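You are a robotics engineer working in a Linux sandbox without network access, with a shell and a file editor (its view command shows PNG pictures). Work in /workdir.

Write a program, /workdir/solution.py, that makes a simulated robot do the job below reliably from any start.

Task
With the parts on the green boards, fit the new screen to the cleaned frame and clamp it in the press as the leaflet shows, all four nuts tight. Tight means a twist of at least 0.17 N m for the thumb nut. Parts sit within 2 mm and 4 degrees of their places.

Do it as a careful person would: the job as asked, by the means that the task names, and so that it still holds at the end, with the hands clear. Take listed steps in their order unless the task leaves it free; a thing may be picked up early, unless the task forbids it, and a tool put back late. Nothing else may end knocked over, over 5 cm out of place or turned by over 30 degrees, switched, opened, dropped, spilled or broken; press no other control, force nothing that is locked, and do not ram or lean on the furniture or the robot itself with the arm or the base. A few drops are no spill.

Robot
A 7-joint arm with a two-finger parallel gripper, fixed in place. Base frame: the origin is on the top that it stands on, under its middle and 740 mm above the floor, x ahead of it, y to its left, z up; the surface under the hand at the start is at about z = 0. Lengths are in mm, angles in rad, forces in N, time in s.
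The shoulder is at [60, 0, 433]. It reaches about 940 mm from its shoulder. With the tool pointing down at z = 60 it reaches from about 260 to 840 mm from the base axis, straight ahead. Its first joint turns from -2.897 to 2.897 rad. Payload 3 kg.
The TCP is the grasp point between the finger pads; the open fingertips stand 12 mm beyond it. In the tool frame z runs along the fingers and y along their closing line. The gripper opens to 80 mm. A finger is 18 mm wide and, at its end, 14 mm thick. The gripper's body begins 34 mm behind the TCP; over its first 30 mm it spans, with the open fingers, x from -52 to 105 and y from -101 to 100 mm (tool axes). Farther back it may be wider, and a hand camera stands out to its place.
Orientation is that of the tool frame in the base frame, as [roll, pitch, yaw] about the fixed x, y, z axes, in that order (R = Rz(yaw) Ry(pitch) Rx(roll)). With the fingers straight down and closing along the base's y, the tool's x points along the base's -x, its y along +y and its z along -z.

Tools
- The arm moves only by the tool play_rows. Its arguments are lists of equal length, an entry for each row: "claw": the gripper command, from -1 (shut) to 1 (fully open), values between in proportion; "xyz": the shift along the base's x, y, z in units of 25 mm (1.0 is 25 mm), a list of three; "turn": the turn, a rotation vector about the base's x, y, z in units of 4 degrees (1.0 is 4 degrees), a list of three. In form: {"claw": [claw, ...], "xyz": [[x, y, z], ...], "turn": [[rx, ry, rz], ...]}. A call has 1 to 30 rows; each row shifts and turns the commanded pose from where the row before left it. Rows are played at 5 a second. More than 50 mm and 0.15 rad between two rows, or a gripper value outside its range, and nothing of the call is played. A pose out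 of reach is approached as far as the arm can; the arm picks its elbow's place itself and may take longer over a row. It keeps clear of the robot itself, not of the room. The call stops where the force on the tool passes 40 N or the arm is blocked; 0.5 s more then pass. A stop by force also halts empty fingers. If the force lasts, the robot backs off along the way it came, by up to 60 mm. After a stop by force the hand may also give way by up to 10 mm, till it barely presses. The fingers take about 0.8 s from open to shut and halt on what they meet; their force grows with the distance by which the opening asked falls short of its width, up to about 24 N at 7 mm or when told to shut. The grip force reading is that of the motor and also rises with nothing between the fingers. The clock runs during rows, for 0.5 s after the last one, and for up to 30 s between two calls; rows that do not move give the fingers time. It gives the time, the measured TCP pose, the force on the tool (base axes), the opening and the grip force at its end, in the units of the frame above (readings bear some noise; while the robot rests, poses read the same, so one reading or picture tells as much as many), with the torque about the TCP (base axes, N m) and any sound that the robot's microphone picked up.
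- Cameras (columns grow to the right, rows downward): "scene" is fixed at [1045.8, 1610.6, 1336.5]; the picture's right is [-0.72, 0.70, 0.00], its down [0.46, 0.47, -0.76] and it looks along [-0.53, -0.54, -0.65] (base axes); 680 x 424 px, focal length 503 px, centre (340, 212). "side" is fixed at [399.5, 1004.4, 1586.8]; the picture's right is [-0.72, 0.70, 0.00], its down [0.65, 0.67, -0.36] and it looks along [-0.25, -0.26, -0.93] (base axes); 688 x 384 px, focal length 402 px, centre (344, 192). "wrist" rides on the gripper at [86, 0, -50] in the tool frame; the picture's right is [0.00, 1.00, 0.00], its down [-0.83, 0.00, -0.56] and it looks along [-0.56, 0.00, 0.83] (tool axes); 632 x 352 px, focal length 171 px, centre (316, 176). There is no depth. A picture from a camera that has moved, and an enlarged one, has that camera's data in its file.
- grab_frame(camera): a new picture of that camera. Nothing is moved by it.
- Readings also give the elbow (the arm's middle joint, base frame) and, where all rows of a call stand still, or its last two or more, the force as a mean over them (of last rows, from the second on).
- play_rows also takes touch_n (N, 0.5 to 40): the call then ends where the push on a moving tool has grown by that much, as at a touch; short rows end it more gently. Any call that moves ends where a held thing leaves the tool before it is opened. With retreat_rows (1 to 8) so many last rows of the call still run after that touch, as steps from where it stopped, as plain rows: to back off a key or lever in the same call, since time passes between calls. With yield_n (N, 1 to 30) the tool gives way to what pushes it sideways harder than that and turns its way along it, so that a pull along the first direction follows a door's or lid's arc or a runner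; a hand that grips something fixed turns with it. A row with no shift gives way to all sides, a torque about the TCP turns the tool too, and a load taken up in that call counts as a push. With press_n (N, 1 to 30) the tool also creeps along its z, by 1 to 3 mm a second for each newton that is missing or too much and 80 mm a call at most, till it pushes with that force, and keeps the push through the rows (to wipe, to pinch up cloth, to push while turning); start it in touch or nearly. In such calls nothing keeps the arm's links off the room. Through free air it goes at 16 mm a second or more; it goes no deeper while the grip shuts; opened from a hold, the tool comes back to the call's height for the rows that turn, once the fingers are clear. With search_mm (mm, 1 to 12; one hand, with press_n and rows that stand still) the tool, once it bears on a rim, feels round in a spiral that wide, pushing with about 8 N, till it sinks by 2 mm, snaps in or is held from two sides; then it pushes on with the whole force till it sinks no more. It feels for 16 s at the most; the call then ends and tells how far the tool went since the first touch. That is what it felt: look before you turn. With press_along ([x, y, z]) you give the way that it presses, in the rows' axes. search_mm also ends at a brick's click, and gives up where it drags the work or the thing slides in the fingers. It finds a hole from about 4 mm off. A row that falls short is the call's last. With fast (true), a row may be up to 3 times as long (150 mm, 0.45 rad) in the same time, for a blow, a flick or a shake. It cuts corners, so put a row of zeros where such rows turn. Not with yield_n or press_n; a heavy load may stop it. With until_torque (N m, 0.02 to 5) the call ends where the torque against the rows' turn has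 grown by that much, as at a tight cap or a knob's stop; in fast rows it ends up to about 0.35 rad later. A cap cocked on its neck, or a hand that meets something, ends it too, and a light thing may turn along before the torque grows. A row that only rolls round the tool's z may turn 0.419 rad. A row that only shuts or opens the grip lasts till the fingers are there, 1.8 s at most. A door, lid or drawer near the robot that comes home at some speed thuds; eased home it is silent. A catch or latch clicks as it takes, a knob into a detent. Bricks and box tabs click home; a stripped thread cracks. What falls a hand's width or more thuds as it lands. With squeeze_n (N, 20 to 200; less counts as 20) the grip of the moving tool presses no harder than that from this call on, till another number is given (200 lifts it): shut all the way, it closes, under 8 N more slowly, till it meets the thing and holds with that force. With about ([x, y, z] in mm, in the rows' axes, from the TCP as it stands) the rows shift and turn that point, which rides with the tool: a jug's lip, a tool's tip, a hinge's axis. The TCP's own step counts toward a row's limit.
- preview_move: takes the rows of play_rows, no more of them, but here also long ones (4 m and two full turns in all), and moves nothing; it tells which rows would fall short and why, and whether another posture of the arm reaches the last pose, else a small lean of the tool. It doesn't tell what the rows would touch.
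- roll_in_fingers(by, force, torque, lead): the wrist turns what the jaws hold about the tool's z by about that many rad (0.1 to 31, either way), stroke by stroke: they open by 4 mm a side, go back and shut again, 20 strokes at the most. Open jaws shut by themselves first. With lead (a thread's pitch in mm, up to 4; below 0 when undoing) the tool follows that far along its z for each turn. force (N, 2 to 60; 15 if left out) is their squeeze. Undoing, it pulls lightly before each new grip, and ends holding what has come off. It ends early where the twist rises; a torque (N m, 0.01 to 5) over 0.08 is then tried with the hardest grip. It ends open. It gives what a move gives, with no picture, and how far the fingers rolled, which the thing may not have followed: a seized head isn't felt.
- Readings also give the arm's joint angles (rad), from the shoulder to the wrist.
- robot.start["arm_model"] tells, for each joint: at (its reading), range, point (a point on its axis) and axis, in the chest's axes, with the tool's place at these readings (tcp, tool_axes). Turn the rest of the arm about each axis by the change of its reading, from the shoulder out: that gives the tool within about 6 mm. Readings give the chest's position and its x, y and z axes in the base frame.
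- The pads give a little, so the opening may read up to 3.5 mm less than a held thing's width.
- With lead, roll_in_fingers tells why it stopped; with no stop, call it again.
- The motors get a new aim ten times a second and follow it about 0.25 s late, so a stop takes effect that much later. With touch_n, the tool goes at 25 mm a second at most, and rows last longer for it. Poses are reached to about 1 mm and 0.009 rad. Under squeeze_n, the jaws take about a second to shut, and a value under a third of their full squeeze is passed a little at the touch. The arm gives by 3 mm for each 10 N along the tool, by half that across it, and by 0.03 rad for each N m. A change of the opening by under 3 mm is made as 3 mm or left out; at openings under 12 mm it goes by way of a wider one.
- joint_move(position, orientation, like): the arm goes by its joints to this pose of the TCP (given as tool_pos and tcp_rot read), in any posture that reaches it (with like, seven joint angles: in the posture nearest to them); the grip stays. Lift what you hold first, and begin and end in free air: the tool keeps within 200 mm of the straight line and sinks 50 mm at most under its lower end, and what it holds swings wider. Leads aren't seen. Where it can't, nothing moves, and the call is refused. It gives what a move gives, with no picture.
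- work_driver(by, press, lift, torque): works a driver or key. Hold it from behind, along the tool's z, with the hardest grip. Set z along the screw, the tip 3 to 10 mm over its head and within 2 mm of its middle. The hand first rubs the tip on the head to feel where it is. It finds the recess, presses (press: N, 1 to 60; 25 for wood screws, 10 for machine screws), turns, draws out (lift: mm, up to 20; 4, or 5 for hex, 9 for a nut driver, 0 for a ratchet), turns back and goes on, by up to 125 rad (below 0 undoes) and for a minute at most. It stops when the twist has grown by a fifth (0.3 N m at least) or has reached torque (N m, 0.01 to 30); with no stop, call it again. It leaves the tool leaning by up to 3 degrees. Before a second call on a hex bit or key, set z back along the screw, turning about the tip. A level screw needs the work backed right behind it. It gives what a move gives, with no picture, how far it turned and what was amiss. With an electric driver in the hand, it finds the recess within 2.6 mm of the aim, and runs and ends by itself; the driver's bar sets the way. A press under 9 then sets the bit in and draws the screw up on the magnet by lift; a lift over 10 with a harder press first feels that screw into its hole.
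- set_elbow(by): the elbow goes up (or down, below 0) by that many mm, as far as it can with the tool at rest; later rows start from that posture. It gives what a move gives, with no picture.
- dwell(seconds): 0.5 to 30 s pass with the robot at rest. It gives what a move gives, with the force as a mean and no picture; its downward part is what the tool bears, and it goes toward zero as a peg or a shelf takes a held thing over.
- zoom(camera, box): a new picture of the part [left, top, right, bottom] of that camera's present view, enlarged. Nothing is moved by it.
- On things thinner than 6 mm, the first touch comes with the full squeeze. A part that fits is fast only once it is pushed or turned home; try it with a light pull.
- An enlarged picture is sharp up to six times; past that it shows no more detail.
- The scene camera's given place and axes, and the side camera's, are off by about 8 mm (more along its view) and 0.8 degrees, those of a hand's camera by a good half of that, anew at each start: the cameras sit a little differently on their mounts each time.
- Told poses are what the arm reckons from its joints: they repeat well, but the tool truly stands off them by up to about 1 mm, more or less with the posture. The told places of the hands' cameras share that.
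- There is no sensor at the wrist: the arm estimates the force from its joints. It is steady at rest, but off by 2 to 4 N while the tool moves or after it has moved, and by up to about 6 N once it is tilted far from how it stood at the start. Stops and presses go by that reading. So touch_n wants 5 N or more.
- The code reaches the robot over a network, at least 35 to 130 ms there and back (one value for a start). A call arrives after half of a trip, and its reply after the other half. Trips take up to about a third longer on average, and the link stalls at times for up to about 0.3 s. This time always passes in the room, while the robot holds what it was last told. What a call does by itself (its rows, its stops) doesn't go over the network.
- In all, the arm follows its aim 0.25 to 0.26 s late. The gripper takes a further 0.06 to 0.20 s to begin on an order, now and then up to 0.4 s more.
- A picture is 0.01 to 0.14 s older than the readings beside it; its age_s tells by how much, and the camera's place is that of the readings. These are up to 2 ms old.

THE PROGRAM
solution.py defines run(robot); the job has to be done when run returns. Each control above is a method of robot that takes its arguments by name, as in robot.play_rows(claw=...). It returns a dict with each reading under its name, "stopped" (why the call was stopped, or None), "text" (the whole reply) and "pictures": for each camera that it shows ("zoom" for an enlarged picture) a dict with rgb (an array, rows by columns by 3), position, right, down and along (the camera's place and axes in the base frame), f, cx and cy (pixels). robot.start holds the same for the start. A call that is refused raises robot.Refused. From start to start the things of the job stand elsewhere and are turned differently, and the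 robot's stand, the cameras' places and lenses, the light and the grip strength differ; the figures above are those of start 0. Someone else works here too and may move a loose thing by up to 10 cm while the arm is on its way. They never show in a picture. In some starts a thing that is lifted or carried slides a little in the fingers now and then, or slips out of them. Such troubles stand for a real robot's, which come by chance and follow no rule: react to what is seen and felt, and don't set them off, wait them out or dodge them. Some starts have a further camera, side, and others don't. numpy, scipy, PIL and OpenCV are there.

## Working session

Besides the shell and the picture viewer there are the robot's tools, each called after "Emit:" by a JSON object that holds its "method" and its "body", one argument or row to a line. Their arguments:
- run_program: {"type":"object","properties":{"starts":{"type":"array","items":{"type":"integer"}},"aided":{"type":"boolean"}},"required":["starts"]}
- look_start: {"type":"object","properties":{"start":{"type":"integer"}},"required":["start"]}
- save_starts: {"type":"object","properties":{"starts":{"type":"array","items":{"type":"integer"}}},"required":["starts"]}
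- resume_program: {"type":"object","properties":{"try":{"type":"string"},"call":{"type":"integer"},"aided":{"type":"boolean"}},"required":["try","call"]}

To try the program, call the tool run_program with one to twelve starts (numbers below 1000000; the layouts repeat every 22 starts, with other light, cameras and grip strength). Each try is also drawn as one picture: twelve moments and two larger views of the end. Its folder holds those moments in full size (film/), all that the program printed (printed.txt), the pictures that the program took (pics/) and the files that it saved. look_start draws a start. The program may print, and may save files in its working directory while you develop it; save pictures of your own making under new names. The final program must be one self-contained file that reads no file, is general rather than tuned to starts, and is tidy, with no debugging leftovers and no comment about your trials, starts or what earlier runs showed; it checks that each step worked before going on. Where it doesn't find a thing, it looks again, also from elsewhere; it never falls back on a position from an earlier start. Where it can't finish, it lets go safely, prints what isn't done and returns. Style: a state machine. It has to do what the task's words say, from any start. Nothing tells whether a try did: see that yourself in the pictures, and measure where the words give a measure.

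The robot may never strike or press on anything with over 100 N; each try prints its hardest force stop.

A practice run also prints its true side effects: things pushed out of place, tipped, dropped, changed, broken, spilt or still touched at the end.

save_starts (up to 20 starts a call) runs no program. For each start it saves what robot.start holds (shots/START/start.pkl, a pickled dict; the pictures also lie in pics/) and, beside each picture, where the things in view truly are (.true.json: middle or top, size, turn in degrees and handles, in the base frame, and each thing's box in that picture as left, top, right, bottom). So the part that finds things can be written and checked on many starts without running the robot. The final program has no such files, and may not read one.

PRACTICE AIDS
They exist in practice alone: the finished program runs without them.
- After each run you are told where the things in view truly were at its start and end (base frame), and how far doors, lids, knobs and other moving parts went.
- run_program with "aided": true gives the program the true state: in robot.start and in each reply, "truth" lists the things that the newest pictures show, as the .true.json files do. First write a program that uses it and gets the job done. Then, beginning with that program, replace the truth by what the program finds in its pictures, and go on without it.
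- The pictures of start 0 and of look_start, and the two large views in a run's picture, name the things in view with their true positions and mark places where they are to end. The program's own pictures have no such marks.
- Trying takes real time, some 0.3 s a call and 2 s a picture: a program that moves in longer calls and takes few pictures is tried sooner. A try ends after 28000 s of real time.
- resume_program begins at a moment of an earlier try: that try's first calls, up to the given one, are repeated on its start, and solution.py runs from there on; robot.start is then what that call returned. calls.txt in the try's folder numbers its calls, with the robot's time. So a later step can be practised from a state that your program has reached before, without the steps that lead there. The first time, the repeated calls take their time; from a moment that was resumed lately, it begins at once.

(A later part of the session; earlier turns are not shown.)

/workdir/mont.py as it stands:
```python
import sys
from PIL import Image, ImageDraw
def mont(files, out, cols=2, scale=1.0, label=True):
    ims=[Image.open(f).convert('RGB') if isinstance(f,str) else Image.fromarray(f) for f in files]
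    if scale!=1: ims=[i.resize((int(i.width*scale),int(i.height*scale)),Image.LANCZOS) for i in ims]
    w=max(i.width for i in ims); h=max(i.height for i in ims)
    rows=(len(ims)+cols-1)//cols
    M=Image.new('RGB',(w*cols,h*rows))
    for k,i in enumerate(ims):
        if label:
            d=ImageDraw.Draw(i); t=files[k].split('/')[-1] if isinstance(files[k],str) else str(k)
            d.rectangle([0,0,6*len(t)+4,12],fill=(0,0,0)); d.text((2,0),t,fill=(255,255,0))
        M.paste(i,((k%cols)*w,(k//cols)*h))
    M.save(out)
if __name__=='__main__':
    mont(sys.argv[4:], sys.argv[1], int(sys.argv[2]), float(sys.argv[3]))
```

```bash
cd /workdir; cat src/z_*.py devtail.py off.py ed.py crop.py
```

```text
# ----------------------------------------------------------------------------------------------
# The job, as a state machine. Each state is a method that gives the next one, or None at the end.
# ----------------------------------------------------------------------------------------------

class Job:
    TRIES = 12

    def __init__(self, robot):
        self.arm = Arm(robot)
        self.camera = Camera(self.arm)
        self.scout = Scout(self.arm, self.camera)
        self.finder, self.planner = Finder(self.scout), Planner(self.scout)
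        self.hands = Hands(self.scout, self.planner)
        self.in_the_way = None
        self.part = self.seat = self.where = self.points = self.grip = self.goal = None
        self.direct, self.barred, self.tries, self.tightened = False, [], 0, 0

    def run(self, state):
        while state is not None:
            try:
                state = state()
            except (Trouble, self.arm.robot.Refused) as trouble:
                print(f"Trouble: {trouble}")
                say('  in state', state.__name__)  #D
                state = None if state in (self.finish, self.give_up) else self.after(trouble)

    def after(self, trouble):
        """The state that deals with a trouble."""
        self.tries += 4 if isinstance(trouble, Blocked) else 1
        if self.tries > self.TRIES:
            return self.give_up
        if isinstance(trouble, Dropped):
            return self.after_drop
        return self.put_aside if self.arm.holding else self.back_off

    def map_bench(self):
        scout = self.scout
        self.camera.look_at_fingers()
        scout.find_press()
        scout.survey_bench()
        scout.measure_press()
        say('press', scout.press[:3, 3], heading(scout.press[:3, 0]))  #D
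        self.in_the_way = [PLATE] + self.finder.on_press()
        return self.next_step

    def next_step(self):
        """Clears the press, fits the parts in the leaflet's order, and goes round the nuts once more."""
        fitted = self.scout.fitted
        self.barred, self.tries = [], 0
        snapshot(self)  #D
        if self.in_the_way:
            self.part, self.seat = self.in_the_way[0], None
        elif len(fitted) < len(STEPS):
            self.part, anchor, position = STEPS[len(fitted)]
            self.seat = (self.scout.press if anchor is PRESS else self.scout.frame) @ shift(*position)
        elif self.tightened < len(STUDS):
            self.part, self.seat = fitted[self.tightened - len(STUDS)]
        else:
            return self.finish
        say('STEP', len(fitted), self.part.name, 'park' if self.seat is None else '')  #D
        return self.locate

    def locate(self):
        if len(self.scout.fitted) == len(STEPS):
            self.where, self.points = self.seat, self.scout.low
            return self.tighten
        self.where, points = self.finder.find(self.part)
        self.scout.forget(self.part, self.where)
        self.points = np.vstack([points, self.scout.low, self.finder.left_points()])
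        if self.part is NUT and self.seat is not None and self.on_stud():
            return self.tighten
        self.finder.left.append((self.part, self.where))
        return self.plan_aside if self.seat is None or tilt(self.where) > 20 else self.plan_direct

    def on_stud(self):
        offset = (self.where - self.seat)[:3, 3]
        return np.hypot(*offset[:2]) < 2 and -2 < offset[2] < NUT.entry - 1 and tilt(self.where) < 8

    def seat_berth(self):
        poses = [(0, self.seat @ like) for like in self.part.like_turns()]
        return Berth(poses, self.seat[2, 3] + self.part.floor, self.scout.press_points(), self.part.drop, 18)

    def choose(self, options, berths):
        """Picks a grip and a goal that the arm can go to. Tells whether there is one."""
        barred = list(self.barred)
        for _ in range(3):
            choice = self.planner.choose(options, self.where, self.points, berths, barred)
            if choice is None:
                return False
            self.grip, self.goal = choice
            tools = [self.where @ self.grip.hold, shift(z=5) @ self.goal @ self.grip.hold]
            if self.scout.can_visit(tools, HAND_BOXES + self.grip.fingers() + self.grip.load()):
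                return True
            say('  cannot visit')  #D
            barred.append(tools[0])
        return False

    def plan_direct(self):
        berth = self.seat_berth()
        self.direct = self.choose(grips(self.part, self.where), lambda grip: berth)
        return self.pick if self.direct else self.plan_aside

    def free_spots(self, wish):
        """A few free places on the bench for the part in hand, well apart."""
        spots = []
        for spot in self.scout.free_spots(max(self.part.radius + 3, 40), wish, self.finder.left_points()):
            if len(spots) < 4 and all(np.linalg.norm(spot - other) > 70 for other in spots):
                spots.append(spot)
        return spots

    def plan_aside(self):
        self.direct = False
        options = grips(self.part, self.where) + rough_grips(self.part, self.where)
        for spot in self.free_spots(self.where[:3, 3]):
            if self.choose(options, lambda grip: bench_berth(grip, self.where, spot)):
                say('  spot', place(inverse(self.scout.press), spot), 'tilt %.0f' % tilt(self.goal))  #D
                return self.pick
        raise Trouble(f"there is no way to take hold of the {self.part.name}")

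    def pick(self):
        part, grip, tool = self.part, self.grip, self.where @ self.grip.hold
        self.scout.travel(tool @ shift(z=-25), opening=grip.width + 2 * grip.gap)
        gauged = part.thin and tilt(self.where) < 12
        self.hands.look_again(part, self.where, 3.5 if gauged else 2.5)
        if gauged:
            self.where = self.hands.gauge(grip, self.where, self.points)
        self.barred.append(tool)
        self.hands.reach_for(grip, self.where)
        self.hands.shut_on(grip, self.where)
        self.barred.pop()
        self.finder.left.pop()
        self.arm.rise(25, 10)
        return self.insert if self.direct else self.set_aside

    def set_aside(self):
        self.hands.set_down(self.grip, self.goal)
        self.hands.let_go()
        self.finder.left.append((self.part, self.goal))
        if self.seat is not None:
            self.tries += 1
            return self.locate if self.tries <= self.TRIES else self.give_up
        self.in_the_way.pop(0)
        if self.part.large:
            self.scout.survey_around(self.where[:3, 3])
        return self.next_step

    def put_aside(self):
        """Finds a place on the bench for a part that couldn't be fitted."""
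        self.arm.rise(20, 10)
        self.direct = False
        for spot in self.free_spots(self.arm.tool[:3, 3]):
            berth = bench_berth(self.grip, self.where, spot)
            cost, self.goal = min(((cost + self.planner.awkwardness(self.grip, goal @ self.grip.hold, berth), goal)
                                   for cost, goal in berth.poses), key=lambda option: option[0])
            if cost < np.inf:
                return self.set_aside
        return self.give_up

    def insert(self):
        self.hands.insert(self.grip, self.goal, self.seat_berth())
        if self.part is NUT:
            return self.screw_down
        self.hands.let_go()
        self.finder.left.append((self.part, self.goal))
        return self.press_home if self.part.thin else self.check

    def press_home(self):
        if not self.hands.press_home(self.part, self.goal):
            raise Trouble(f"the {self.part.name} doesn't lie flush")
        return self.check

    def tighten(self):
        """Goes back to a nut that is on its stud."""
        self.goal, self.grip = self.seat, self.planner.twister(self.where)
        self.scout.travel(self.where @ self.grip.hold @ shift(z=-25), opening=self.grip.width + 2 * self.grip.gap)
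        self.hands.reach_for(self.grip, self.where)
        return self.screw_down

    def screw_down(self):
        again = len(self.scout.fitted) == len(STEPS)
        if not again:
            self.finder.left.append((self.part, self.goal))
        if not self.hands.screw_down():
            raise Trouble("the nut hasn't got tight")
        self.tightened += again
        return self.next_step if again else self.check

    def check(self):
        """Looks whether the part is in its seat."""
        where, seated = self.finder.measure(self.part, self.goal)
        if not seated:
            raise Trouble(f"the {self.part.name} isn't seated")
        if self.part is FRAME:
            self.scout.frame = upright(where)
            self.goal = self.scout.frame = self.hands.gauge_frame()
        self.finder.left.pop()
        self.scout.fitted.append((self.part, self.goal))
        return self.next_step

    def after_drop(self):
        """Looks for a part that has slipped out, first in its seat if it was over that."""
        below = self.arm.tool @ inverse(self.grip.hold)
        self.arm.rise(20, 10)
        self.arm.set_opening(40)
        if self.direct and np.hypot(*(below - self.goal)[:2, 3]) < 8:
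            self.finder.left.append((self.part, self.goal))
            return self.locate if self.part is NUT else self.press_home if self.part.thin else self.check
        self.finder.lose(self.part, below[:3, 3])
        return self.locate

    def back_off(self):
        """Frees the fingers and goes up, to try again."""
        arm = self.arm
        if arm.claw == -1 and arm.opening > 2:
            arm.set_opening(arm.opening + 8)
        if arm.tool[2, 3] < 90:
            arm.move(arm.tool @ shift(z=-20), stride=10)
        return self.map_bench if self.in_the_way is None else self.locate

    def finish(self):
        print("The screen is fitted and clamped.")
        self.arm.rise(60)

    def give_up(self):
        """Tells what is left to do, lowers what the hand holds until it lands, and draws back."""
        arm = self.arm
        undone = [f"the {part.name}" for part, _, _ in STEPS[len(self.scout.fitted):]]
        print("Not done:", ", ".join(undone + ["the last tightening of the nuts"]))
        if arm.holding:
            arm.feel(shift(z=-lowest(arm.tool, self.grip.load())) @ arm.tool, 3, 6)
            arm.set_opening(arm.opening + 8)
        arm.rise(max(130 - arm.tool[2, 3], 0))


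def run(robot):
    job = Job(robot)
    job.run(job.map_bench)


# ---- development only
import pickle, time, traceback, sys, io
np.set_printoptions(precision=1, suppress=True, linewidth=200, floatmode='fixed')
LOG = []; TRUTH = {}; CALLS = []; SNAPS = []; NOW = []; SAID = []; SPY = None
S6 = np.array([1, 1, 1, 57.3, 57.3, 57.3])
NAMES={'end stop':STOP,'cleaned phone frame':FRAME,'fingerprint reader':READER,'earpiece':EARPIECE,'selfie camera':SELFIE,'replacement screen':SCREEN,'pressure pad':PAD,'stop sleeve':SLEEVE,'press plate':PLATE,'thumb nut':NUT}
PN={p.name:p for p in KINDS}
def pack(v): return dict(rgb=v.raw, f=v.f, centre=v.centre, camera=v.camera, tool=v.tool, white=v.white)
def unpack(d): return View(dict(rgb=d['rgb'],f=d['f'],cx=d['centre'][0]+.5,cy=d['centre'][1]+.5),d['camera'],d['tool'],d['white'])
_vi = View.__init__
def _init(self, picture, camera, tool=None, white=(1., 1., 1.)):
    _vi(self, picture, camera, tool, white); self.raw = picture['rgb']; self.white = white
View.__init__ = _init
def keep(tag, views=(), **k): LOG.append(dict(tag=tag, views=[pack(v) for v in views], call=SPY.n, truth=list(NOW), **k))
def say(*a):
    b = io.StringIO(); _print(*a, file=b); SAID.append(f'{SPY.n:4d} L{len(LOG):<3d} ' + b.getvalue())
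_print = print
def print(*a): say('>>', *a); _print(SPY.n, *a)
def truth_of(part, where):
    T = [t for t in NOW if NAMES.get(t['name']) is part]
    if not T: return ''
    t = min(T, key=lambda t: np.linalg.norm(t['centre'] - where[:3, 3]))
    return 'T%s t%d y%d' % (str(t['centre'] - where[:3, 3]).replace(' ', ','), t['tilt'], wrap(t['yaw'] - heading(where[:3, 0]), 360 / (part.folds or 360)))
class Spy:
    def __init__(s, robot, n=0): s.r = robot; s.start = robot.start; s.Refused = robot.Refused; s.n = n; s.note(robot.start); s.fix()
    def fix(s):
        if 'wrist' not in s.start.get('pictures', {}): s.start = {**s.start, 'pictures': s.grab_frame(camera='wrist')['pictures']}
    def note(s, r):
        T = r.get('truth', [])
        T = T if isinstance(T, list) else T['things']
        if T: NOW[:] = T
        for t in T: TRUTH[(t['name'], tuple(t['centre']))] = t
    def __getattr__(s, name):
        def call(**k):
            r = getattr(s.r, name)(**k); s.n += 1; s.note(r)
            CALLS.append((s.n, name, {a: b for a, b in k.items() if a not in ('xyz', 'turn', 'claw')}, len(k.get('claw', ())), r.get('text')))
            if r.get('stopped') and 'touch_n' not in k and 'until_torque' not in k: say('  STOP', name, r['stopped'][:150])
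            for l in (r.get('text') or '').split('\n'):
                if 'sound' in l.lower() or 'heard' in l.lower(): say('  SOUND', l[:150])
            return r
        return call
def snapshot(job):
    sc, f = job.scout, job.finder
    nm = lambda rows: [(r[0].name,) + tuple(r[1:]) for r in rows]
    SNAPS.append(dict(call=SPY.n, claw=job.arm.claw, press=sc.press, frame=sc.frame, strangers=nm(f.strangers), mount=job.camera.mount, white=job.camera.white, tall=sc.tall, low=sc.low, fitted=nm(sc.fitted),
        left=nm(f.left), lost=nm(f.lost), searched=nm(f.searched), missed=nm(f.missed), strayed=[p.name for p in f.strayed], way=[p.name for p in job.in_the_way], ranked=[{p.name: r for p, r in s.ranked.items()} for s in sc.surveys],
        surveys=[i for i, e in enumerate(LOG) if e['tag'] in ('survey', 'around')]))
def restore(job, run, call):
    L = pickle.load(open(f'/workdir/runs/{run}/log.pkl', 'rb')); st = [s for s in L['snaps'] if s['call'] <= call][-1]; sc, f = job.scout, job.finder
    un = lambda rows: [(PN[r[0]],) + tuple(r[1:]) for r in rows]
    job.arm.claw = st['claw']; sc.press, sc.tall, sc.low, sc.fitted = st['press'], st['tall'], st['low'], un(st['fitted']); job.camera.mount, job.camera.white = st['mount'], st['white']
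    sc.frame = st.get('frame'); f.strangers = un(st.get('strangers', []))
    f.left, f.lost, f.searched = un(st['left']), un(st['lost']), un(st['searched']); f.missed = un(st.get('missed', [])); f.strayed = {PN[n] for n in st.get('strayed', [])}; job.in_the_way = [PN[n] for n in st['way']]
    for i, r in zip(st['surveys'], st['ranked']):
        e = L['log'][i]; LOG.append(e); s = Survey([unpack(d) for d in e['views']], *e['args']); s.ranked = {PN[n]: v for n, v in r.items()}; sc.surveys.append(s)
def save():
    with open('log.pkl', 'wb') as f: pickle.dump(dict(log=LOG, calls=CALLS, truth=list(TRUTH.values()), snaps=SNAPS, start={**SPY.start, 'pictures': {'wrist': SPY.start['pictures']['wrist']}}), f)
    with open('said.txt', 'w') as f: f.write(''.join(SAID))
RESUME = None
def first(job): return job.next_step
def run(robot):
    global SPY
    t0 = time.process_time(); SPY = Spy(robot, RESUME[1] if RESUME else 0)
    try:
        job = Job(SPY)
        if RESUME: restore(job, *RESUME)
        job.run(first(job) if RESUME else job.map_bench)
    except Exception:
        say(traceback.format_exc()); _print(traceback.format_exc()[-600:])
    _print('calls', SPY.n, 'cpu %.0f' % (time.process_time() - t0), 't', job.arm.reply['t']); save()
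import glob,pickle,time,os,sys,re
for _f in sorted(glob.glob('/workdir/src/[a-z]_*.py')): exec(compile(open(_f).read(),_f,'exec'))
exec(compile(open('/workdir/devtail.py').read(),'devtail.py','exec'))
_d=open('/workdir/dev.py').read(); exec(_d[_d.index('def toolpose'):_d.index('def unpack')])
from mont import mont
print=_print; say=_print
def snapshot(j): pass
def keep(*a,**k): pass
def views(e): return [unpack(d) for d in e['views']]
def u8(v): return np.clip(v.rgb,0,255).astype('u1')
def load(run): return pickle.load(open(f'/workdir/runs/{run}/log.pkl','rb'))
class Fake:
    class Refused(Exception): pass
    def __init__(s,start): s.start=start; s.n=0
    def preview_move(s,**k): return {'text':''}
def offline(run,call=None):
    global SPY
    L=load(run); st=L.get('start') or pickle.load(open(f"/workdir/shots/{run.split('start')[1]}/start.pkl",'rb'))
    SPY=Fake(st); job=Job(SPY)
    if call: restore(job,run,call)
    return job,L['log']
def cloud(V): return thinned(agreed(relief(V, np.arange(-4, 50, 1.0), 2), 1.5), 1.5)
def sub(p,a,b):
    import glob
    p=glob.glob('/workdir/src/'+p+'*')[0] if '.' not in p else p; s=open(p).read(); assert s.count(a)==1,(p,a,s.count(a)); open(p,'w').write(s.replace(a,b))
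exec(open('off.py').read())
# crop.py run:idx[:view] ... ; R=radius mm ; M=1 draws the model
ims=[]; R=float(os.environ.get('R',16))
for a in sys.argv[1:]:
    a=a.split(':'); e=load(a[0])['log'][int(a[1])]; part=PN.get(e['tag'].split(' ',1)[-1])
    w=load(a[0])['log'][int(a[3])]['where'] if len(a)>3 else e['where']
    for v in (views(e) if len(a)<3 or a[2]=='' else [views(e)[int(a[2])]]):
        c=v.project(w[:3,3]); r=R*v.scale(w[:3,3]); k=130/r
        M=np.array([[k,0,130-k*c[0]],[0,k,130-k*c[1]]]); im=cv2.warpAffine(u8(v),M,(260,260),flags=cv2.INTER_CUBIC)
        if os.environ.get('M') and part:
            for u in v.project(part.model.at(w).seen_from(v.eye)[0][:,POINT]): cv2.circle(im,tuple(int(x) for x in (M@np.r_[u,1])*16),12,(255,0,255),-1,cv2.LINE_AA,4)
        cv2.putText(im,f"{a[1]} {e['tag']}",(3,14),0,.45,(255,0,255),1); ims.append(im)
mont(ims,'v/a.png',int(os.environ.get('C',5)),1,label=False)
```

```bash
cd /workdir; for s in 0 4 6 12 17 18 16; do echo == $s; ls runs/030_start$s | head; tail -3 runs/030_start$s/calls.txt 2>/dev/null | cut -c1-200; tail -3 runs/030_start$s/printed.txt 2>/dev/null| cut -c1-200; done; ./S 030_start2 0 9999 'STEP|>>|roll|STOP|SOUND|state'
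```

```text
== 0
pics
printed.txt
solution.py
== 4
pics
printed.txt
solution.py
== 6
pics
printed.txt
solution.py
== 12
pics
printed.txt
solution.py
== 17
pics
printed.txt
solution.py
== 18
pics
printed.txt
solution.py
== 16
calls.txt
film
film.png
pics
printed.txt
solution.py
136 201.5 s play_rows
137 202.3 s play_rows
138 203.1 s play_rows
  60 L1   STEP 0 plate park
  98 L4   STEP 0 end stop 
 143 L8   STEP 1 end stop 
 193 L12  STEP 2 frame 
 244 L16  STEP 3 fingerprint reader 
 304 L21  STEP 4 earpiece 
 320 L23  >> Trouble: the earpiece isn't where it was
 320 L23    in state pick
 335 L25  >> Trouble: the earpiece isn't where it was
 335 L25    in state pick
 408 L31  STEP 5 selfie camera 
 475 L37  STEP 6 screen 
 552 L42  STEP 7 pad 
 595 L46  STEP 8 sleeve 
 632 L50  STEP 9 sleeve 
 670 L54  STEP 10 sleeve 
 712 L58  STEP 11 sleeve 
 730 L60  >> Trouble: the fingers didn't get down beside the sleeve
 730 L60    in state pick
 779 L64  STEP 12 plate 
 814 L68  STEP 13 thumb nut 
 851 L72    roll [254.0 456.5  58.3] 35.8 ['fingers rolled: 20.071', 'strokes: 7']
 852 L72    STOP roll_in_fingers the twist at the wrist rose to the torque asked for
 852 L72    roll [253.9 456.4  53.6] 36.0 ['fingers rolled: 18.134', 'strokes: 8', 'stopped: the twist at the wrist rose to the torque asked for']
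 861 L73  STEP 14 thumb nut 
 899 L77    roll [335.6 352.8  58.7] 35.6 ['fingers rolled: 17.453', 'strokes: 7']
 900 L77    roll [335.8 352.1  55.0] 35.8 ['fingers rolled: 15.533', 'strokes: 6']
 901 L77    STOP roll_in_fingers the twist at the wrist rose to the torque asked for
 901 L77    roll [335.9 352.2  55.1] 36.2 ['fingers rolled: 5.114', 'strokes: 4', 'stopped: the twist at the wrist rose to the torque asked for']
 910 L78  STEP 15 thumb nut 
 943 L81    roll [253.9 352.5  56.9] 35.8 ['fingers rolled: 17.628', 'strokes: 7']
 944 L81    roll [253.8 352.3  53.2] 35.8 ['fingers rolled: 15.708', 'strokes: 6']
 945 L81    STOP roll_in_fingers the twist at the wrist rose to the torque asked for
 945 L81    roll [253.6 352.2  51.4] 36.2 ['fingers rolled: 4.677', 'strokes: 4', 'stopped: the twist at the wrist rose to the torque asked for']
 954 L82  STEP 16 thumb nut 
 998 L86    roll [335.8 456.5  56.8] 35.8 ['fingers rolled: 19.897', 'strokes: 7']
 999 L86    roll [335.8 456.6  54.7] 35.6 ['fingers rolled: 15.708', 'strokes: 6']
1000 L86    STOP roll_in_fingers the twist at the wrist rose to the torque asked for
1000 L86    roll [335.8 456.4  53.8] 36.2 ['fingers rolled: 3.7', 'strokes: 4', 'stopped: the twist at the wrist rose to the torque asked for']
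1009 L87  STEP 17 thumb nut 
1015 L87    STOP roll_in_fingers the twist at the wrist rose to the torque asked for
1015 L87    roll [253.7 456.6  53.7] 37.6 ['fingers rolled: 3.019', 'strokes: 5', 'stopped: the twist at the wrist rose to the torque asked for']
1016 L87  STEP 17 thumb nut 
1023 L87    STOP roll_in_fingers the twist at the wrist rose to the torque asked for
1023 L87    roll [335.5 352.1  53.9] 38.2 ['fingers rolled: 2.374', 'strokes: 4', 'stopped: the twist at the wrist rose to the torque asked for']
1024 L87  STEP 17 thumb nut 
1036 L87    STOP roll_in_fingers the twist at the wrist rose to the torque asked for
1036 L87    roll [253.9 352.5  53.6] 37.8 ['fingers rolled: 6.144', 'strokes: 6', 'stopped: the twist at the wrist rose to the torque asked for']
1037 L87  STEP 17 thumb nut 
1048 L87    STOP roll_in_fingers the twist at the wrist rose to the torque asked for
1048 L87    roll [335.2 455.6  53.0] 37.1 ['fingers rolled: 3.595', 'strokes: 5', 'stopped: the twist at the wrist rose to the torque asked for']
1049 L87  >> The screen is fitted and clamped.
```

```bash
cd /workdir; ./S 030_start7 0 9999; echo; ./S 030_start9 0 9999
```

```text
  45 L1   survey 16
  62 L1   press [565.3 291.1  12.5] 45.09641966207615
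  62 L1   STEP 0 plate park
  62 L1   leads plate [0.8, 0.63, 0.52, 0.45, 0.32, 0.29, 0.19]
  70 L1   examine plate [691.0 381.7  24.2] -> [690.7 383.5  29.0] tilt 2 belief 0.59 T[,0.3,-1.5,,0.0] t2 y0
  70 L2   plan plate cost 0.1 w 22 gap 4 [ 0.0 -0.0 11.2] lean 2 0
  71 L2     spot [ 38.6 262.8 -12.5] tilt 0
  75 L2     pre [ 0.4 -0.2  0.1] belief 0.61 T[-0.1,-1.3,,0.0] t2 y0
  78 L3     at [0.5 0.2 0.1] [ 0.3  0.3 -1.2]
  79 L3     shut 21.3 [0.4 0.3 0.3] [ 0.2  0.3 -1.1]
  85 L3     down [-0.3  0.6  0.6] [-0.3 -0.7  2.6]
 102 L4   around [690.7 383.5  29.0] 7
 102 L4   STEP 0 sleeve park
 109 L4   examine sleeve [641.5 335.5   8.2] -> [651.1 346.4   7.8] tilt 88 belief 0.21 T[-196.1,-273.4,,,,5.2] t0 y0
 127 L6   around [641.5 335.5   0.0] 9
 127 L6   leads sleeve [1.27, 1.21, 1.13, 0.87, 0.86, 0.86, 0.86]
 134 L6   examine sleeve [339.0 123.7  15.2] -> [338.8 124.5  12.7] tilt 0 belief 0.53 T[,0.2,-0.5,,0.3] t0 y0
 134 L7   plan sleeve cost 0.0 w 14 gap 4 [-0.0 -0.0 12.0] lean 0 0
 135 L7     spot [-117.4  226.8  -12.5] tilt 0
 139 L7     pre [ 0.6 -0.1 -0.0] belief 0.49 T[-0.4,-0.4,,0.3] t0 y0
 143 L8     at [ 0.1  0.1 -0.3] [0.3 1.7 0.0]
 144 L8     shut 13.2 [ 0.1  0.2 -0.1] [ 0.2  1.4 -0.4]
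 149 L8     down [-0.1  0.3 -1.0] [ 0.3 -1.0  2.1]
 151 L8   STEP 0 end stop 
 151 L8   leads end stop [1.21, 0.91, 0.8, 0.53, 0.51, 0.5, 0.46]
 162 L8   examine end stop [555.5 -82.1   8.5] -> [554.8 -82.3   9.3] tilt 0 belief 0.85 T[,0.2,-0.7,-0.3] t0 y0
 162 L9   plan end stop cost 4.8 w 27.496785990184776 gap 2 [ 0.0  0.0 13.5] lean 0 0
 163 L9     spot [-273.4 -205.2  -12.5] tilt 0
 168 L9     pre [0.3 0.3 0.0] belief 0.79 T[-0.1,-1.0,-0.3] t0 y0
 173 L10    at [-0.3 -0.2 -0.2] [-0.8  0.2 -0.1]
 174 L10    shut 15.1 [-0.2 -0.2 -0.3] [-0.4  0.2  0.4]
 180 L10    down [-0.4 -0.1  1.5] [ 0.4 -0.6  0.8]
 190 L10  examine end stop [517.7 -47.4   7.6] -> [516.2 -47.4   9.5] tilt 0 belief 0.74 T[-0.2,,0.4,-0.5] t0 y0
 190 L11  plan end stop cost 0.0 w 16 gap 4 [ 0.0  0.0 13.5] lean 0 0
 195 L11    pre [-0.3  0.9 -0.1] belief 0.45 T[,0.1,-0.5,-0.5] t0 y0
 199 L12    at [-0.7 -0.1  0.2] [ 0.7  0.1 -0.7]
 200 L12    shut 15.1 [-0.6 -0.2  0.3] [ 0.6  0.1 -0.7]
 205 L12    slide [-0.4  0.0 -0.7  0.6 -0.0 -0.6] [46 46 13]
 205 L12    hand [ 0.2  0.0  0.3 -0.1  0.2 -0.0] share 0.53 T[-1.0,,0.0,,0.0] t2 y0
 208 L13    above [ 0.1  0.1  8.2 -0.2 -0.0 -0.2] least 0.0
 210 L13    down True [-0.2  0.4  0.6  0.2  0.2 -0.0] [ 2.4 -1.0  4.4]
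 222 L13  check end stop [-1.2  0.3  0.6  0.1  0.2 -0.1] belief 0.80 T[,0.9,-0.7,,0.0] t0 y0
 222 L14  STEP 1 end stop 
 222 L14  leads end stop [0.91, 0.8, 0.53, 0.51, 0.5, 0.46, 0.44]
 229 L14  examine end stop [511.3 173.2   8.5] -> [516.1 176.4   8.5] tilt 90 belief 0.49 T[-0.1,-1.4,-0.5] t90 y-52
 229 L15  plan end stop cost 9.4 w 50 gap 4 [-13.1   0.0   4.8] lean 22 18
 230 L15    spot [ -93.5 -109.2  -12.5] tilt 50
 235 L15    pre [-0.5  0.1 -0.2] belief 0.58 T[,0.4,-1.5,-0.5] t90 y-51
 242 L16    at [ 0.6 -0.1  0.0] [1.0 1.0 0.3]
 243 L16    shut 49.1 [ 0.4 -0.1  0.1] [1.0 1.0 0.2]
 249 L16    down [ 0.0 -0.7 -0.0] [ 0.1 -0.4  0.4]
 260 L16  examine end stop [576.7 147.8   6.8] -> [573.5 150.4   4.1] tilt 32 belief 0.33 T[,2.5,-3.4,,2.9] t50 y0
 267 L17  examine end stop [573.5 150.4   4.1] -> [576.6 147.3   6.8] tilt 49 belief 0.58 T[-0.6,-0.3,,0.2] t50 y0
 267 L18  plan end stop cost 6.6 w 50 gap 4 [-9.2  0.0  8.2] lean 3 2
 268 L18    spot [  2.5 -97.2 -12.5] tilt 50
 273 L18    pre [-0.1  0.4 -0.4] belief 0.75 T[-0.5,-0.7,,0.2] t50 y0
 278 L19    at [ 0.5  0.4 -0.7] [-1.1  0.4 -0.2]
 279 L19    shut 49.1 [-0.4  0.3 -0.3] [-0.7  0.7 -0.5]
 285 L19    down [ 0.6 -0.2  0.5] [0.1 1.0 4.4]
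 295 L19  examine end stop [635.9 224.3   6.8] -> [636.6 223.3   7.5] tilt 52 belief 0.57 T[,0.4,-1.3,-0.5] t50 y0
 295 L20  plan end stop cost 7.4 w 50 gap 4 [-11.1   0.0   9.7] lean 1 2
 296 L20    spot [ -93.5 -109.2  -12.5] tilt 50
 300 L20    pre [ 0.7 -0.2 -0.3] belief 0.63 T[-0.3,-1.1,-0.5] t50 y0
 304 L21    at [-0.1 -0.6 -0.1] [-0.6 -0.2 -0.7]
 305 L21    shut 49.1 [ 0.0 -0.4 -0.0] [-0.2  0.0 -0.8]
 310 L21  >> Trouble: something is in the way
 310 L21    in state set_aside
 316 L21    down [-0.6  0.4  0.6] [-1.4  0.2  0.7]
 327 L21  examine end stop [576.7 147.8   6.8] -> [573.9 151.3   4.6] tilt 32 belief 0.34 T[,2.1,-4.3,,2.4] t50 y0
 334 L22  examine end stop [573.9 151.3   4.6] -> [576.6 147.4   6.6] tilt 49 belief 0.59 T[-0.6,-0.4,,0.4] t50 y0
 334 L23  plan end stop cost 6.6 w 50 gap 4 [-9.2  0.0  8.2] lean 3 2
 335 L23    spot [  2.5 -97.2 -12.5] tilt 50
 340 L23    pre [ 0.1  0.2 -0.1] belief 0.67 T[-0.7,-0.6,,0.4] t50 y0
 343 L24    at [-0.0 -0.4 -0.2] [ 0.0  0.0 -0.6]
 344 L24    shut 49.1 [ 0.0 -0.3 -0.1] [-0.2 -0.2 -0.7]
 350 L24    down [0.0 0.2 0.2] [-0.8 -2.9  5.6]
 360 L24  examine end stop [635.9 224.3   6.8] -> [635.9 223.6   8.8] tilt 52 belief 0.56 T[,0.1,-0.6,-1.8] t50 y0
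 360 L25  plan end stop cost 6.5 w 50 gap 4 [-9.2  0.0  8.2] lean 1 2
 361 L25    spot [ -93.5 -109.2  -12.5] tilt 50
 365 L25    pre [ 0.5 -1.0 -0.2] belief 0.29 T[-0.4,,0.4,-1.8] t50 y0
 368 L26    at [0.1 0.5 0.1] [ 0.1 -0.2 -0.1]
 369 L26    shut 49.1 [0.1 0.6 0.1] [ 0.0 -0.1 -0.1]
 376 L26    down [0.3 0.3 4.0] [-2.1 -0.2  0.3]
 387 L26  examine end stop [576.7 147.8   6.8] -> [574.5 150.8   3.7] tilt 32 belief 0.35 T[,2.5,-3.8,,3.3] t50 y0
 394 L27  examine end stop [574.5 150.8   3.7] -> [577.5 147.4   7.2] tilt 49 belief 0.66 T[-0.5,-0.4,-0.2] t50 y0
 394 L28  plan end stop cost 6.6 w 50 gap 4 [-9.2  0.0  8.2] lean 3 2
 395 L28    spot [  2.5 -97.2 -12.5] tilt 50
 399 L28    pre [-0.2  0.9  0.0] belief 0.74 T[-0.3,-1.3,-0.2] t50 y0
 404 L29    at [ 0.2 -0.3 -0.1] [-0.1 -1.3 -0.7]
 405 L29    shut 49.1 [ 0.2 -0.4  0.1] [-0.1 -1.4 -0.7]
 411 L29    down [0.3 0.5 0.6] [ 0.6 -1.1  3.6]
 421 L29  examine end stop [635.9 224.3   6.8] -> [636.3 224.0   7.7] tilt 52 belief 0.57 T[-0.3,-1.0,-0.7] t50 y0
 421 L30  plan end stop cost 6.5 w 50 gap 4 [-9.2  0.0  8.2] lean 1 2
 422 L30    spot [ -93.5 -109.2  -12.5] tilt 50
 426 L30    pre [-0.2 -0.0 -0.0] belief 0.49 T[-0.1,-1.0,-0.7] t50 y0
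 428 L31    at [-0.4 -0.4  0.0] [-0.3 -0.4 -0.9]
 429 L31    shut 49.1 [-0.2 -0.7 -0.1] [-0.5 -1.0 -0.5]
 433 L31  >> Trouble: something is in the way
 433 L31    in state set_aside
 439 L31    down [0.0 0.1 0.7] [-1.2 -0.9  1.0]
 450 L31  examine end stop [576.7 147.8   6.8] -> [573.8 150.8   3.3] tilt 32 belief 0.33 T[,3.2,-3.8,,3.7] t50 y0
 457 L32  examine end stop [573.8 150.8   3.3] -> [576.6 147.4   6.5] tilt 49 belief 0.45 T[,0.4,-0.4,,0.5] t50 y0
 457 L33  plan end stop cost 6.7 w 50 gap 4 [-9.2  0.0  8.2] lean 4 2
 458 L33    spot [  2.5 -97.2 -12.5] tilt 50
 463 L33    pre [ 1.8 -1.3 -0.7] belief 0.52 T[-1.4,,0.9,,0.4] t50 y0
 466 L34    at [-0.2  0.6 -0.2] [0.9 0.3 0.5]
 467 L34    shut 49.4 [-0.4  0.8 -0.1] [0.1 0.1 0.8]
 472 L34    down [-0.7 -0.3  0.0] [0.4 0.3 1.0]
 482 L34  examine end stop [635.9 224.3   6.8] -> [635.5 224.2   5.6] tilt 52 belief 0.44 T[-0.5,-1.2,,1.4] t50 y0
 489 L35  examine end stop [635.5 224.2   5.6] -> [634.7 223.7   8.0] tilt 50 belief 0.44 T[,0.3,-0.7,-1.0] t50 y0
 489 L36  plan end stop cost 6.6 w 50 gap 4 [-9.2  0.0  8.2] lean 3 2
 490 L36    spot [ -93.5 -109.2  -12.5] tilt 50
 494 L36    pre [1.0 0.5 0.3] belief 0.67 T[-0.7,-1.2,-1.0] t50 y0
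 497 L37    at [ 0.4 -0.3  0.1] [ 0.0 -0.3 -0.1]
 498 L37    shut 49.1 [ 0.3 -0.1  0.3] [ 0.1 -0.2 -0.1]
 504 L37    down [-0.2  0.6  0.8] [-0.1 -0.2  1.0]
 515 L37  examine end stop [576.7 147.8   6.8] -> [574.2 151.1   3.3] tilt 32 belief 0.36 T[,2.8,-4.1,,3.7] t50 y0
 522 L38  examine end stop [574.2 151.1   3.3] -> [577.1 147.7   6.8] tilt 49 belief 0.68 T[-0.1,-0.7,,0.2] t50 y0
 522 L39  plan end stop cost 6.6 w 50 gap 4 [-9.2  0.0  8.2] lean 3 2
 523 L39    spot [  2.5 -97.2 -12.5] tilt 50
 528 L39    pre [0.3 0.4 0.1] belief 0.72 T[-0.4,-1.0,,0.2] t50 y0
 532 L40    at [ 0.2  0.6 -0.0] [-1.2  0.1 -1.8]
 533 L40    shut 49.1 [-0.1 -0.1 -0.4] [-0.4  0.2 -1.2]
 540 L40    down [0.5 0.2 1.1] [-0.6  0.2  1.9]
 550 L40  examine end stop [635.9 224.3   6.8] -> [636.5 224.5   6.9] tilt 52 belief 0.58 T[,0.5,-1.5,,0.1] t50 y0
 550 L41  plan end stop cost 7.1 w 50 gap 4 [-9.2  0.0  8.2] lean 1 2
 551 L41    spot [ -93.5 -109.2  -12.5] tilt 50
 555 L41    pre [0.4 1.8 0.0] belief 0.69 T[,0.1,-3.3,,0.1] t50 y0
 559 L42    at [ 0.1  0.1 -0.2] [-0.4 -0.1 -0.3]
 560 L42    shut 49.4 [ 0.1 -0.0 -0.3] [-0.3  0.0 -0.2]
 566 L42    down [ 0.2 -0.1  0.4] [-0.6 -0.2 -0.4]
 568 L42  >> Not done: the end stop, the frame, the fingerprint reader, the earpiece, the selfie camera, the screen, the pad, the sleeve, the sleeve, the sleeve

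  43 L1   survey 15
  60 L1   press [530.8 184.0  12.6] 44.898057334098944
  60 L1   STEP 0 plate park
  60 L1   leads plate [0.78, 0.61, 0.58, 0.57, 0.5, 0.41, 0.41]
  67 L1   examine plate [660.7 375.1  24.2] -> [660.7 375.9  29.9] tilt 0 belief 0.69 T[-0.7,,0.1,,0.1] t1 y0
  67 L2   plan plate cost 0.0 w 22 gap 4 [ 0.0 -0.0 11.2] lean 0 0
  68 L2     spot [ 43.9 267.9 -12.6] tilt 0
  73 L2     pre [-1.0  0.2  0.3] belief 0.57 T[,0.3,-0.1,,0.1] t1 y0
  79 L3     at [-0.1 -0.1  0.4] [-0.8 -0.2 -1.0]
  80 L3     shut 21.5 [-0.3 -0.0  0.5] [-1.3  0.3 -1.0]
  86 L3     down [-0.1 -0.1  0.6] [-0.7  0.7 -1.8]
 106 L4   around [660.7 375.9  29.9] 8
 106 L4   STEP 0 fingerprint reader park
 114 L4   examine fingerprint reader [505.9  93.9  12.8] -> [505.7  95.1  14.1] tilt 0 belief 0.70 T[-0.7,-0.1,-0.1] t0 y0
 114 L5   plan fingerprint reader cost 1.8 w 11 gap 4 [ 0.0  4.0 11.7] lean 0 0
 115 L5     spot [ -77.1 -104.1  -12.6] tilt 0
 119 L5     pre [ 0.4 -0.6  0.2] belief 0.02 T[-13.1,,50.5,,-0.1] t0 y-9
 119 L6   >> Trouble: the fingerprint reader isn't where it was
 119 L6     in state pick
 127 L6   examine fingerprint reader [505.7  95.1  14.1] -> [512.1  87.7  14.1] tilt 86 belief 0.10 T[-19.1,,57.3,,-0.1] t0 y0
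 145 L8   around [505.7  95.1   0.0] 9
 145 L8   leads fingerprint reader [1.39, 0.39, 0.35, 0.33, 0.32, 0.27, 0.24]
 152 L8   examine fingerprint reader [493.7 144.4  15.2] -> [493.9 145.0  15.2] tilt 0 belief 0.57 T[-0.9,-0.0,-1.2] t0 y0
 152 L9   plan fingerprint reader cost 2.6 w 12 gap 4 [-0.0  0.0 12.6] lean 0 0
 153 L9     spot [ -78.9 -104.1  -12.6] tilt 0
 157 L9     pre [ 0.5 -0.2 -0.4] belief 0.63 T[-1.4,,0.2,-1.2] t0 y0
 162 L10    gauge -1.01 lean 0 T[-0.9,,1.0,-1.2] t0 y0
 165 L10    pre [-0.6  0.9 -0.3] belief 0.54 T[-0.3,,0.1,-0.2] t0 y0
 167 L11    at [-0.3  0.3  0.0] [-0.3 -0.4  0.1]
 168 L11    shut 11.0 [-0.0  0.3  0.4] [-0.9 -0.4 -0.7]
 173 L11    down [ 0.0 -0.0 -0.2] [-1.9  0.1  4.0]
 175 L11  STEP 0 end stop 
 175 L11  leads end stop [1.38, 1.33, 1.32, 1.25, 0.55, 0.46, 0.46]
 183 L11  examine end stop [619.9  85.5   8.5] -> [619.8  88.0   9.2] tilt 0 belief 0.71 T[-0.8,-0.0,-0.2] t0 y0
 183 L12  plan end stop cost 0.4 w 50 gap 4 [ 0.0 -0.0 13.5] lean 0 0
 188 L12    pre [ 0.2 -0.9 -0.1] belief 0.76 T[-1.0,,0.9,-0.2] t0 y0
 194 L13    at [ 0.2 -0.3 -0.3] [ 0.1  0.5 -1.1]
 195 L13    shut 49.3 [ 0.4 -0.3  0.5] [-0.8  0.3 -0.3]
 200 L13    slide [  0.8   1.1  -8.2  -0.5 -18.7   0.1] [18 23 48]
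 200 L13    hand [ -7.1   1.1   4.2   0.3 -18.7   0.3] share 0.50 T[-4.9,-6.7,,4.1] t1 y0
 203 L14    above [-0.1 -0.1  8.4  0.0  0.1 -0.0] least 0.0
 204 L14    down False [-0.4  0.4  0.4  0.0  0.1 -0.0] [-1.3 -0.4  1.4]
 216 L14  check end stop [-0.6  0.3  0.6  1.5  0.5 -0.4] belief 0.10 T[5.6,3.3,5.9] t90 y26
 216 L15  >> Trouble: the end stop isn't seated
 216 L15    in state check
 223 L15  examine end stop [476.4 129.7  14.1] -> [486.9 137.9  18.0] tilt 36 belief 0.38 T[-4.9,-4.9,,2.0] t90 y25
 231 L16  examine end stop [486.9 137.9  18.0] -> [481.5 132.5  21.4] tilt 92 belief 0.29 T[,0.5,,0.5,-1.4] t90 y28
 249 L18  around [476.4 129.7   0.0] 9
 249 L18  leads end stop [1.33, 1.25, 1.25, 1.25, 0.55, 0.52, 0.46]
 257 L18  examine end stop [333.0  -7.9  10.7] -> [334.3  -7.4  13.6] tilt 0 belief 0.90 T[-0.3,,0.4,,0.4] t0 y0
 257 L19  plan end stop cost 0.0 w 16 gap 4 [-0.0 -0.0 13.5] lean 0 0
 262 L19    pre [-0.2  0.7 -0.1] belief 0.77 T[-0.0,-0.3,,0.4] t0 y0
 266 L20    at [ 0.2  0.5 -0.1] [-1.5 -0.5  0.1]
 267 L20    shut 15.1 [ 0.7  0.2 -0.6] [-1.3 -1.0  0.1]
 272 L20  >> Trouble: something is in the way
 272 L20    in state insert
 279 L20    down [-0.3  0.2  3.5] [-0.9 -0.1 -1.1]
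 289 L20  examine end stop [602.6  91.6   7.6] -> [602.3  91.8   9.3] tilt 0 belief 0.88 T[-0.3,,0.2,-0.3] t0 y0
 289 L21  plan end stop cost 0.0 w 16 gap 4 [ 0.0  0.0 13.5] lean 0 0
 294 L21    pre [ 0.6 -0.2  0.0] belief 0.61 T[-0.9,,0.4,-0.3] t0 y0
 298 L22    at [0.2 0.1 0.1] [-1.4 -0.4  0.1]
 299 L22    shut 15.1 [ 0.1 -0.1  0.2] [-2.1  0.2 -0.1]
 304 L22  >> Trouble: something is in the way
 304 L22    in state insert
 311 L22    down [ 0.4 -0.1  4.0] [-1.5 -0.5 -0.7]
 322 L22  examine end stop [602.6  91.6   7.6] -> [603.1  90.5   9.7] tilt 0 belief 0.80 T[-0.1,,0.5,-0.7] t0 y0
 322 L23  plan end stop cost 0.0 w 16 gap 4 [ 0.0  0.0 13.5] lean 0 0
 328 L23    pre [1.5 0.6 0.1] belief 0.52 T[-1.7,-0.1,-0.7] t0 y0
 332 L24    at [-0.4 -0.5  0.2] [-1.5 -0.1 -0.9]
 333 L24    shut 15.1 [-0.5 -0.4 -0.0] [-1.3 -0.1 -0.6]
 338 L24    slide [-0.6 -0.0  0.3  0.3 -0.5 -0.5] [61 59 33]
 338 L24    hand [ 0.4 -0.0  0.5 -0.1 -0.5  0.1] share 0.65 T[,0.0,-0.2,,0.0] t1 y0
 340 L25  >> Trouble: a move fell short
 340 L25    in state insert
 347 L25    down [0.4 0.1 1.9] [-1.0 -0.9  0.6]
 358 L25  examine end stop [602.6  91.6   7.6] -> [596.4  85.9   8.8] tilt 90 belief 0.38 T[-0.4,-0.9,-0.8] t90 y-39
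 365 L26  examine end stop [596.4  85.9   8.8] -> [596.3  85.5   9.2] tilt 91 belief 0.49 T[-0.3,-0.5,-1.2] t90 y-11
 365 L27  >> Trouble: there is no way to take hold of the end stop
 365 L27    in state plan_aside
 372 L27  examine end stop [596.3  85.5   9.2] -> [597.5  85.8   9.4] tilt 90 belief 0.30 T[-1.5,-0.8,-1.4] t90 y-83
 379 L28  examine end stop [597.5  85.8   9.4] -> [596.4  85.2  10.3] tilt 91 belief 0.44 T[-0.4,-0.2,-2.3] t90 y12
 379 L29  >> Trouble: there is no way to take hold of the end stop
 379 L29    in state plan_aside
 386 L29  examine end stop [596.4  85.2  10.3] -> [592.0  81.3   5.6] tilt 32 belief 0.27 T[4.0,3.7,2.4] t90 y0
 393 L30  examine end stop [592.0  81.3   5.6] -> [595.9  85.6  10.4] tilt 91 belief 0.47 T[,0.1,-0.6,-2.4] t90 y-13
 393 L31  >> Trouble: there is no way to take hold of the end stop
 393 L31    in state plan_aside
 400 L31  examine end stop [595.9  85.6  10.4] -> [592.0  81.0   5.5] tilt 33 belief 0.25 T[4.0,4.0,2.5] t90 y0
 407 L32  examine end stop [592.0  81.0   5.5] -> [596.2  85.5   9.8] tilt 91 belief 0.49 T[-0.2,-0.5,-1.8] t90 y-10
 407 L33  >> Trouble: there is no way to take hold of the end stop
 407 L33    in state plan_aside
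 414 L33  examine end stop [596.2  85.5   9.8] -> [596.6  85.5   9.2] tilt 90 belief 0.30 T[-0.6,-0.5,-1.2] t90 y6
 421 L34  examine end stop [596.6  85.5   9.2] -> [596.4  85.2  10.2] tilt 91 belief 0.45 T[-0.4,-0.2,-2.2] t90 y30
 421 L35  >> Trouble: there is no way to take hold of the end stop
 421 L35    in state plan_aside
 428 L35  examine end stop [596.4  85.2  10.2] -> [591.9  80.9   5.5] tilt 33 belief 0.21 T[4.1,4.1,2.5] t90 y1
 441 L37  around [596.4  85.2   0.0] 6
 441 L37  leads end stop [1.25, 1.22, 1.13, 0.55, 0.52, 0.47, 0.46]
 448 L37  examine end stop [484.4 135.7  22.0] -> [489.8 140.9  16.0] tilt 0 belief 0.29 T[-4.8,-4.9,,4.0] t90 y0
 455 L38  examine end stop [489.8 140.9  16.0] -> [489.5 139.9  17.7] tilt 27 belief 0.40 T[-4.5,-3.9,,2.3] t90 y0
 455 L39  plan end stop cost 3.6 w 50 gap 4 [ 2.8 -0.0 12.9] lean 19 7
 456 L39    spot [ 19.2  99.9 -12.6] tilt 0
 461 L39    pre [-0.0  0.6 -0.1] belief 0.39 T[-4.5,-4.5,,2.3] t90 y0
 467 L40    at [-0.4  0.6 -0.4] [-1.7  0.0 -0.1]
 468 L40    shut 49.3 [0.4 0.5 0.6] [-1.2  0.4 -0.1]
 473 L40    down [ 0.3  0.2 -0.8] [-2.2 -0.7  1.5]
 475 L40  >> Not done: the end stop, the end stop, the frame, the fingerprint reader, the earpiece, the selfie camera, the screen, the pad, the sleeve, the slee
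```

```bash
cd /workdir; for s in 0 1 2 4 6 7 9 11 12 16 17 18; do d=runs/030_start$s; echo $s $(stat -c %y $d/solution.py | cut -c12-19) n=$(ls $d/pics | wc -l) first=$(ls -tr $d/pics | head -1) $(stat -c %y $d/pics/$(ls -tr $d/pics | head -1) | cut -c12-19) last=$(ls -t $d/pics | head -1) $(stat -c %y $d/pics/$(ls -t $d/pics | head -1)| cut -c12-19) $(tail -1 $d/printed.txt | cut -c1-80); done; dmesg 2>/dev/null | tail -20; cat /sys/fs/cgroup/memory.events 2>/dev/null; ps aux --sort=-rss | head -8
```

```text
0 15:14:09 n=72 first=081_zoom.png 00:00:00 last=000_scene.json 00:00:00
1 15:14:28 n=160 first=190_zoom.png 00:00:00 last=000_scene.json 00:00:00 calls 166 cpu 193 t 553.2
2 15:14:30 n=414 first=988_zoom.png 00:00:00 last=000_scene.json 00:00:00 calls 1050 cpu 535 t 2976.8
4 15:14:09 n=72 first=081_zoom.png 00:00:00 last=000_scene.json 00:00:00
6 15:14:30 n=72 first=081_zoom.png 00:00:00 last=000_scene.json 00:00:00
7 15:14:08 n=268 first=606_zoom.png 00:00:00 last=000_scene.json 00:00:00 calls 569 cpu 481 t 1503.5
9 15:13:52 n=294 first=509_zoom.png 00:00:00 last=000_scene.json 00:00:00 calls 476 cpu 432 t 1420.5
11 15:14:10 n=158 first=201_zoom.png 00:00:00 last=000_scene.json 00:00:00 calls 175 cpu 241 t 619.0
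12 15:13:52 n=74 first=081_zoom.png 00:00:00 last=000_scene.json 00:00:00
16 15:13:51 n=102 first=155_zoom.png 00:00:00 last=000_scene.json 00:00:00
17 15:14:30 n=72 first=081_zoom.png 00:00:00 last=000_scene.json 00:00:00
18 15:13:52 n=78 first=090_zoom.png 00:00:00 last=000_scene.json 00:00:00
USER       PID %CPU %MEM    VSZ   RSS TTY      STAT START   TIME COMMAND
root         1  0.5  0.3  66612 13836 ?        S<Ll 10:44   2:00 /process_api --firecracker-init --addr 0.0.0.0:2024 --max-ws-buffer-size 32768 --block-local-connections --log-vsock-port 5002 --control-vsock-port 5001 --listen-vsock-port 2024 --tcp-readiness-only --auth-required
agent    22362  0.0  0.1   7112  4236 ?        R    16:42   0:00 ps aux --sort=-rss
agent      445  0.0  0.0   6024  3492 ?        Ss   10:44   0:00 bash /dev/fd/3
agent    22363  0.0  0.0   7696  3244 ?        S    16:42   0:00 head -8
agent    22032  0.0  0.0   6024  3240 ?        S    16:42   0:00 bash /dev/fd/3
agent    22033  4.2  0.0   5764  2948 ?        S    16:42   0:00 bash /dev/fd/3
```

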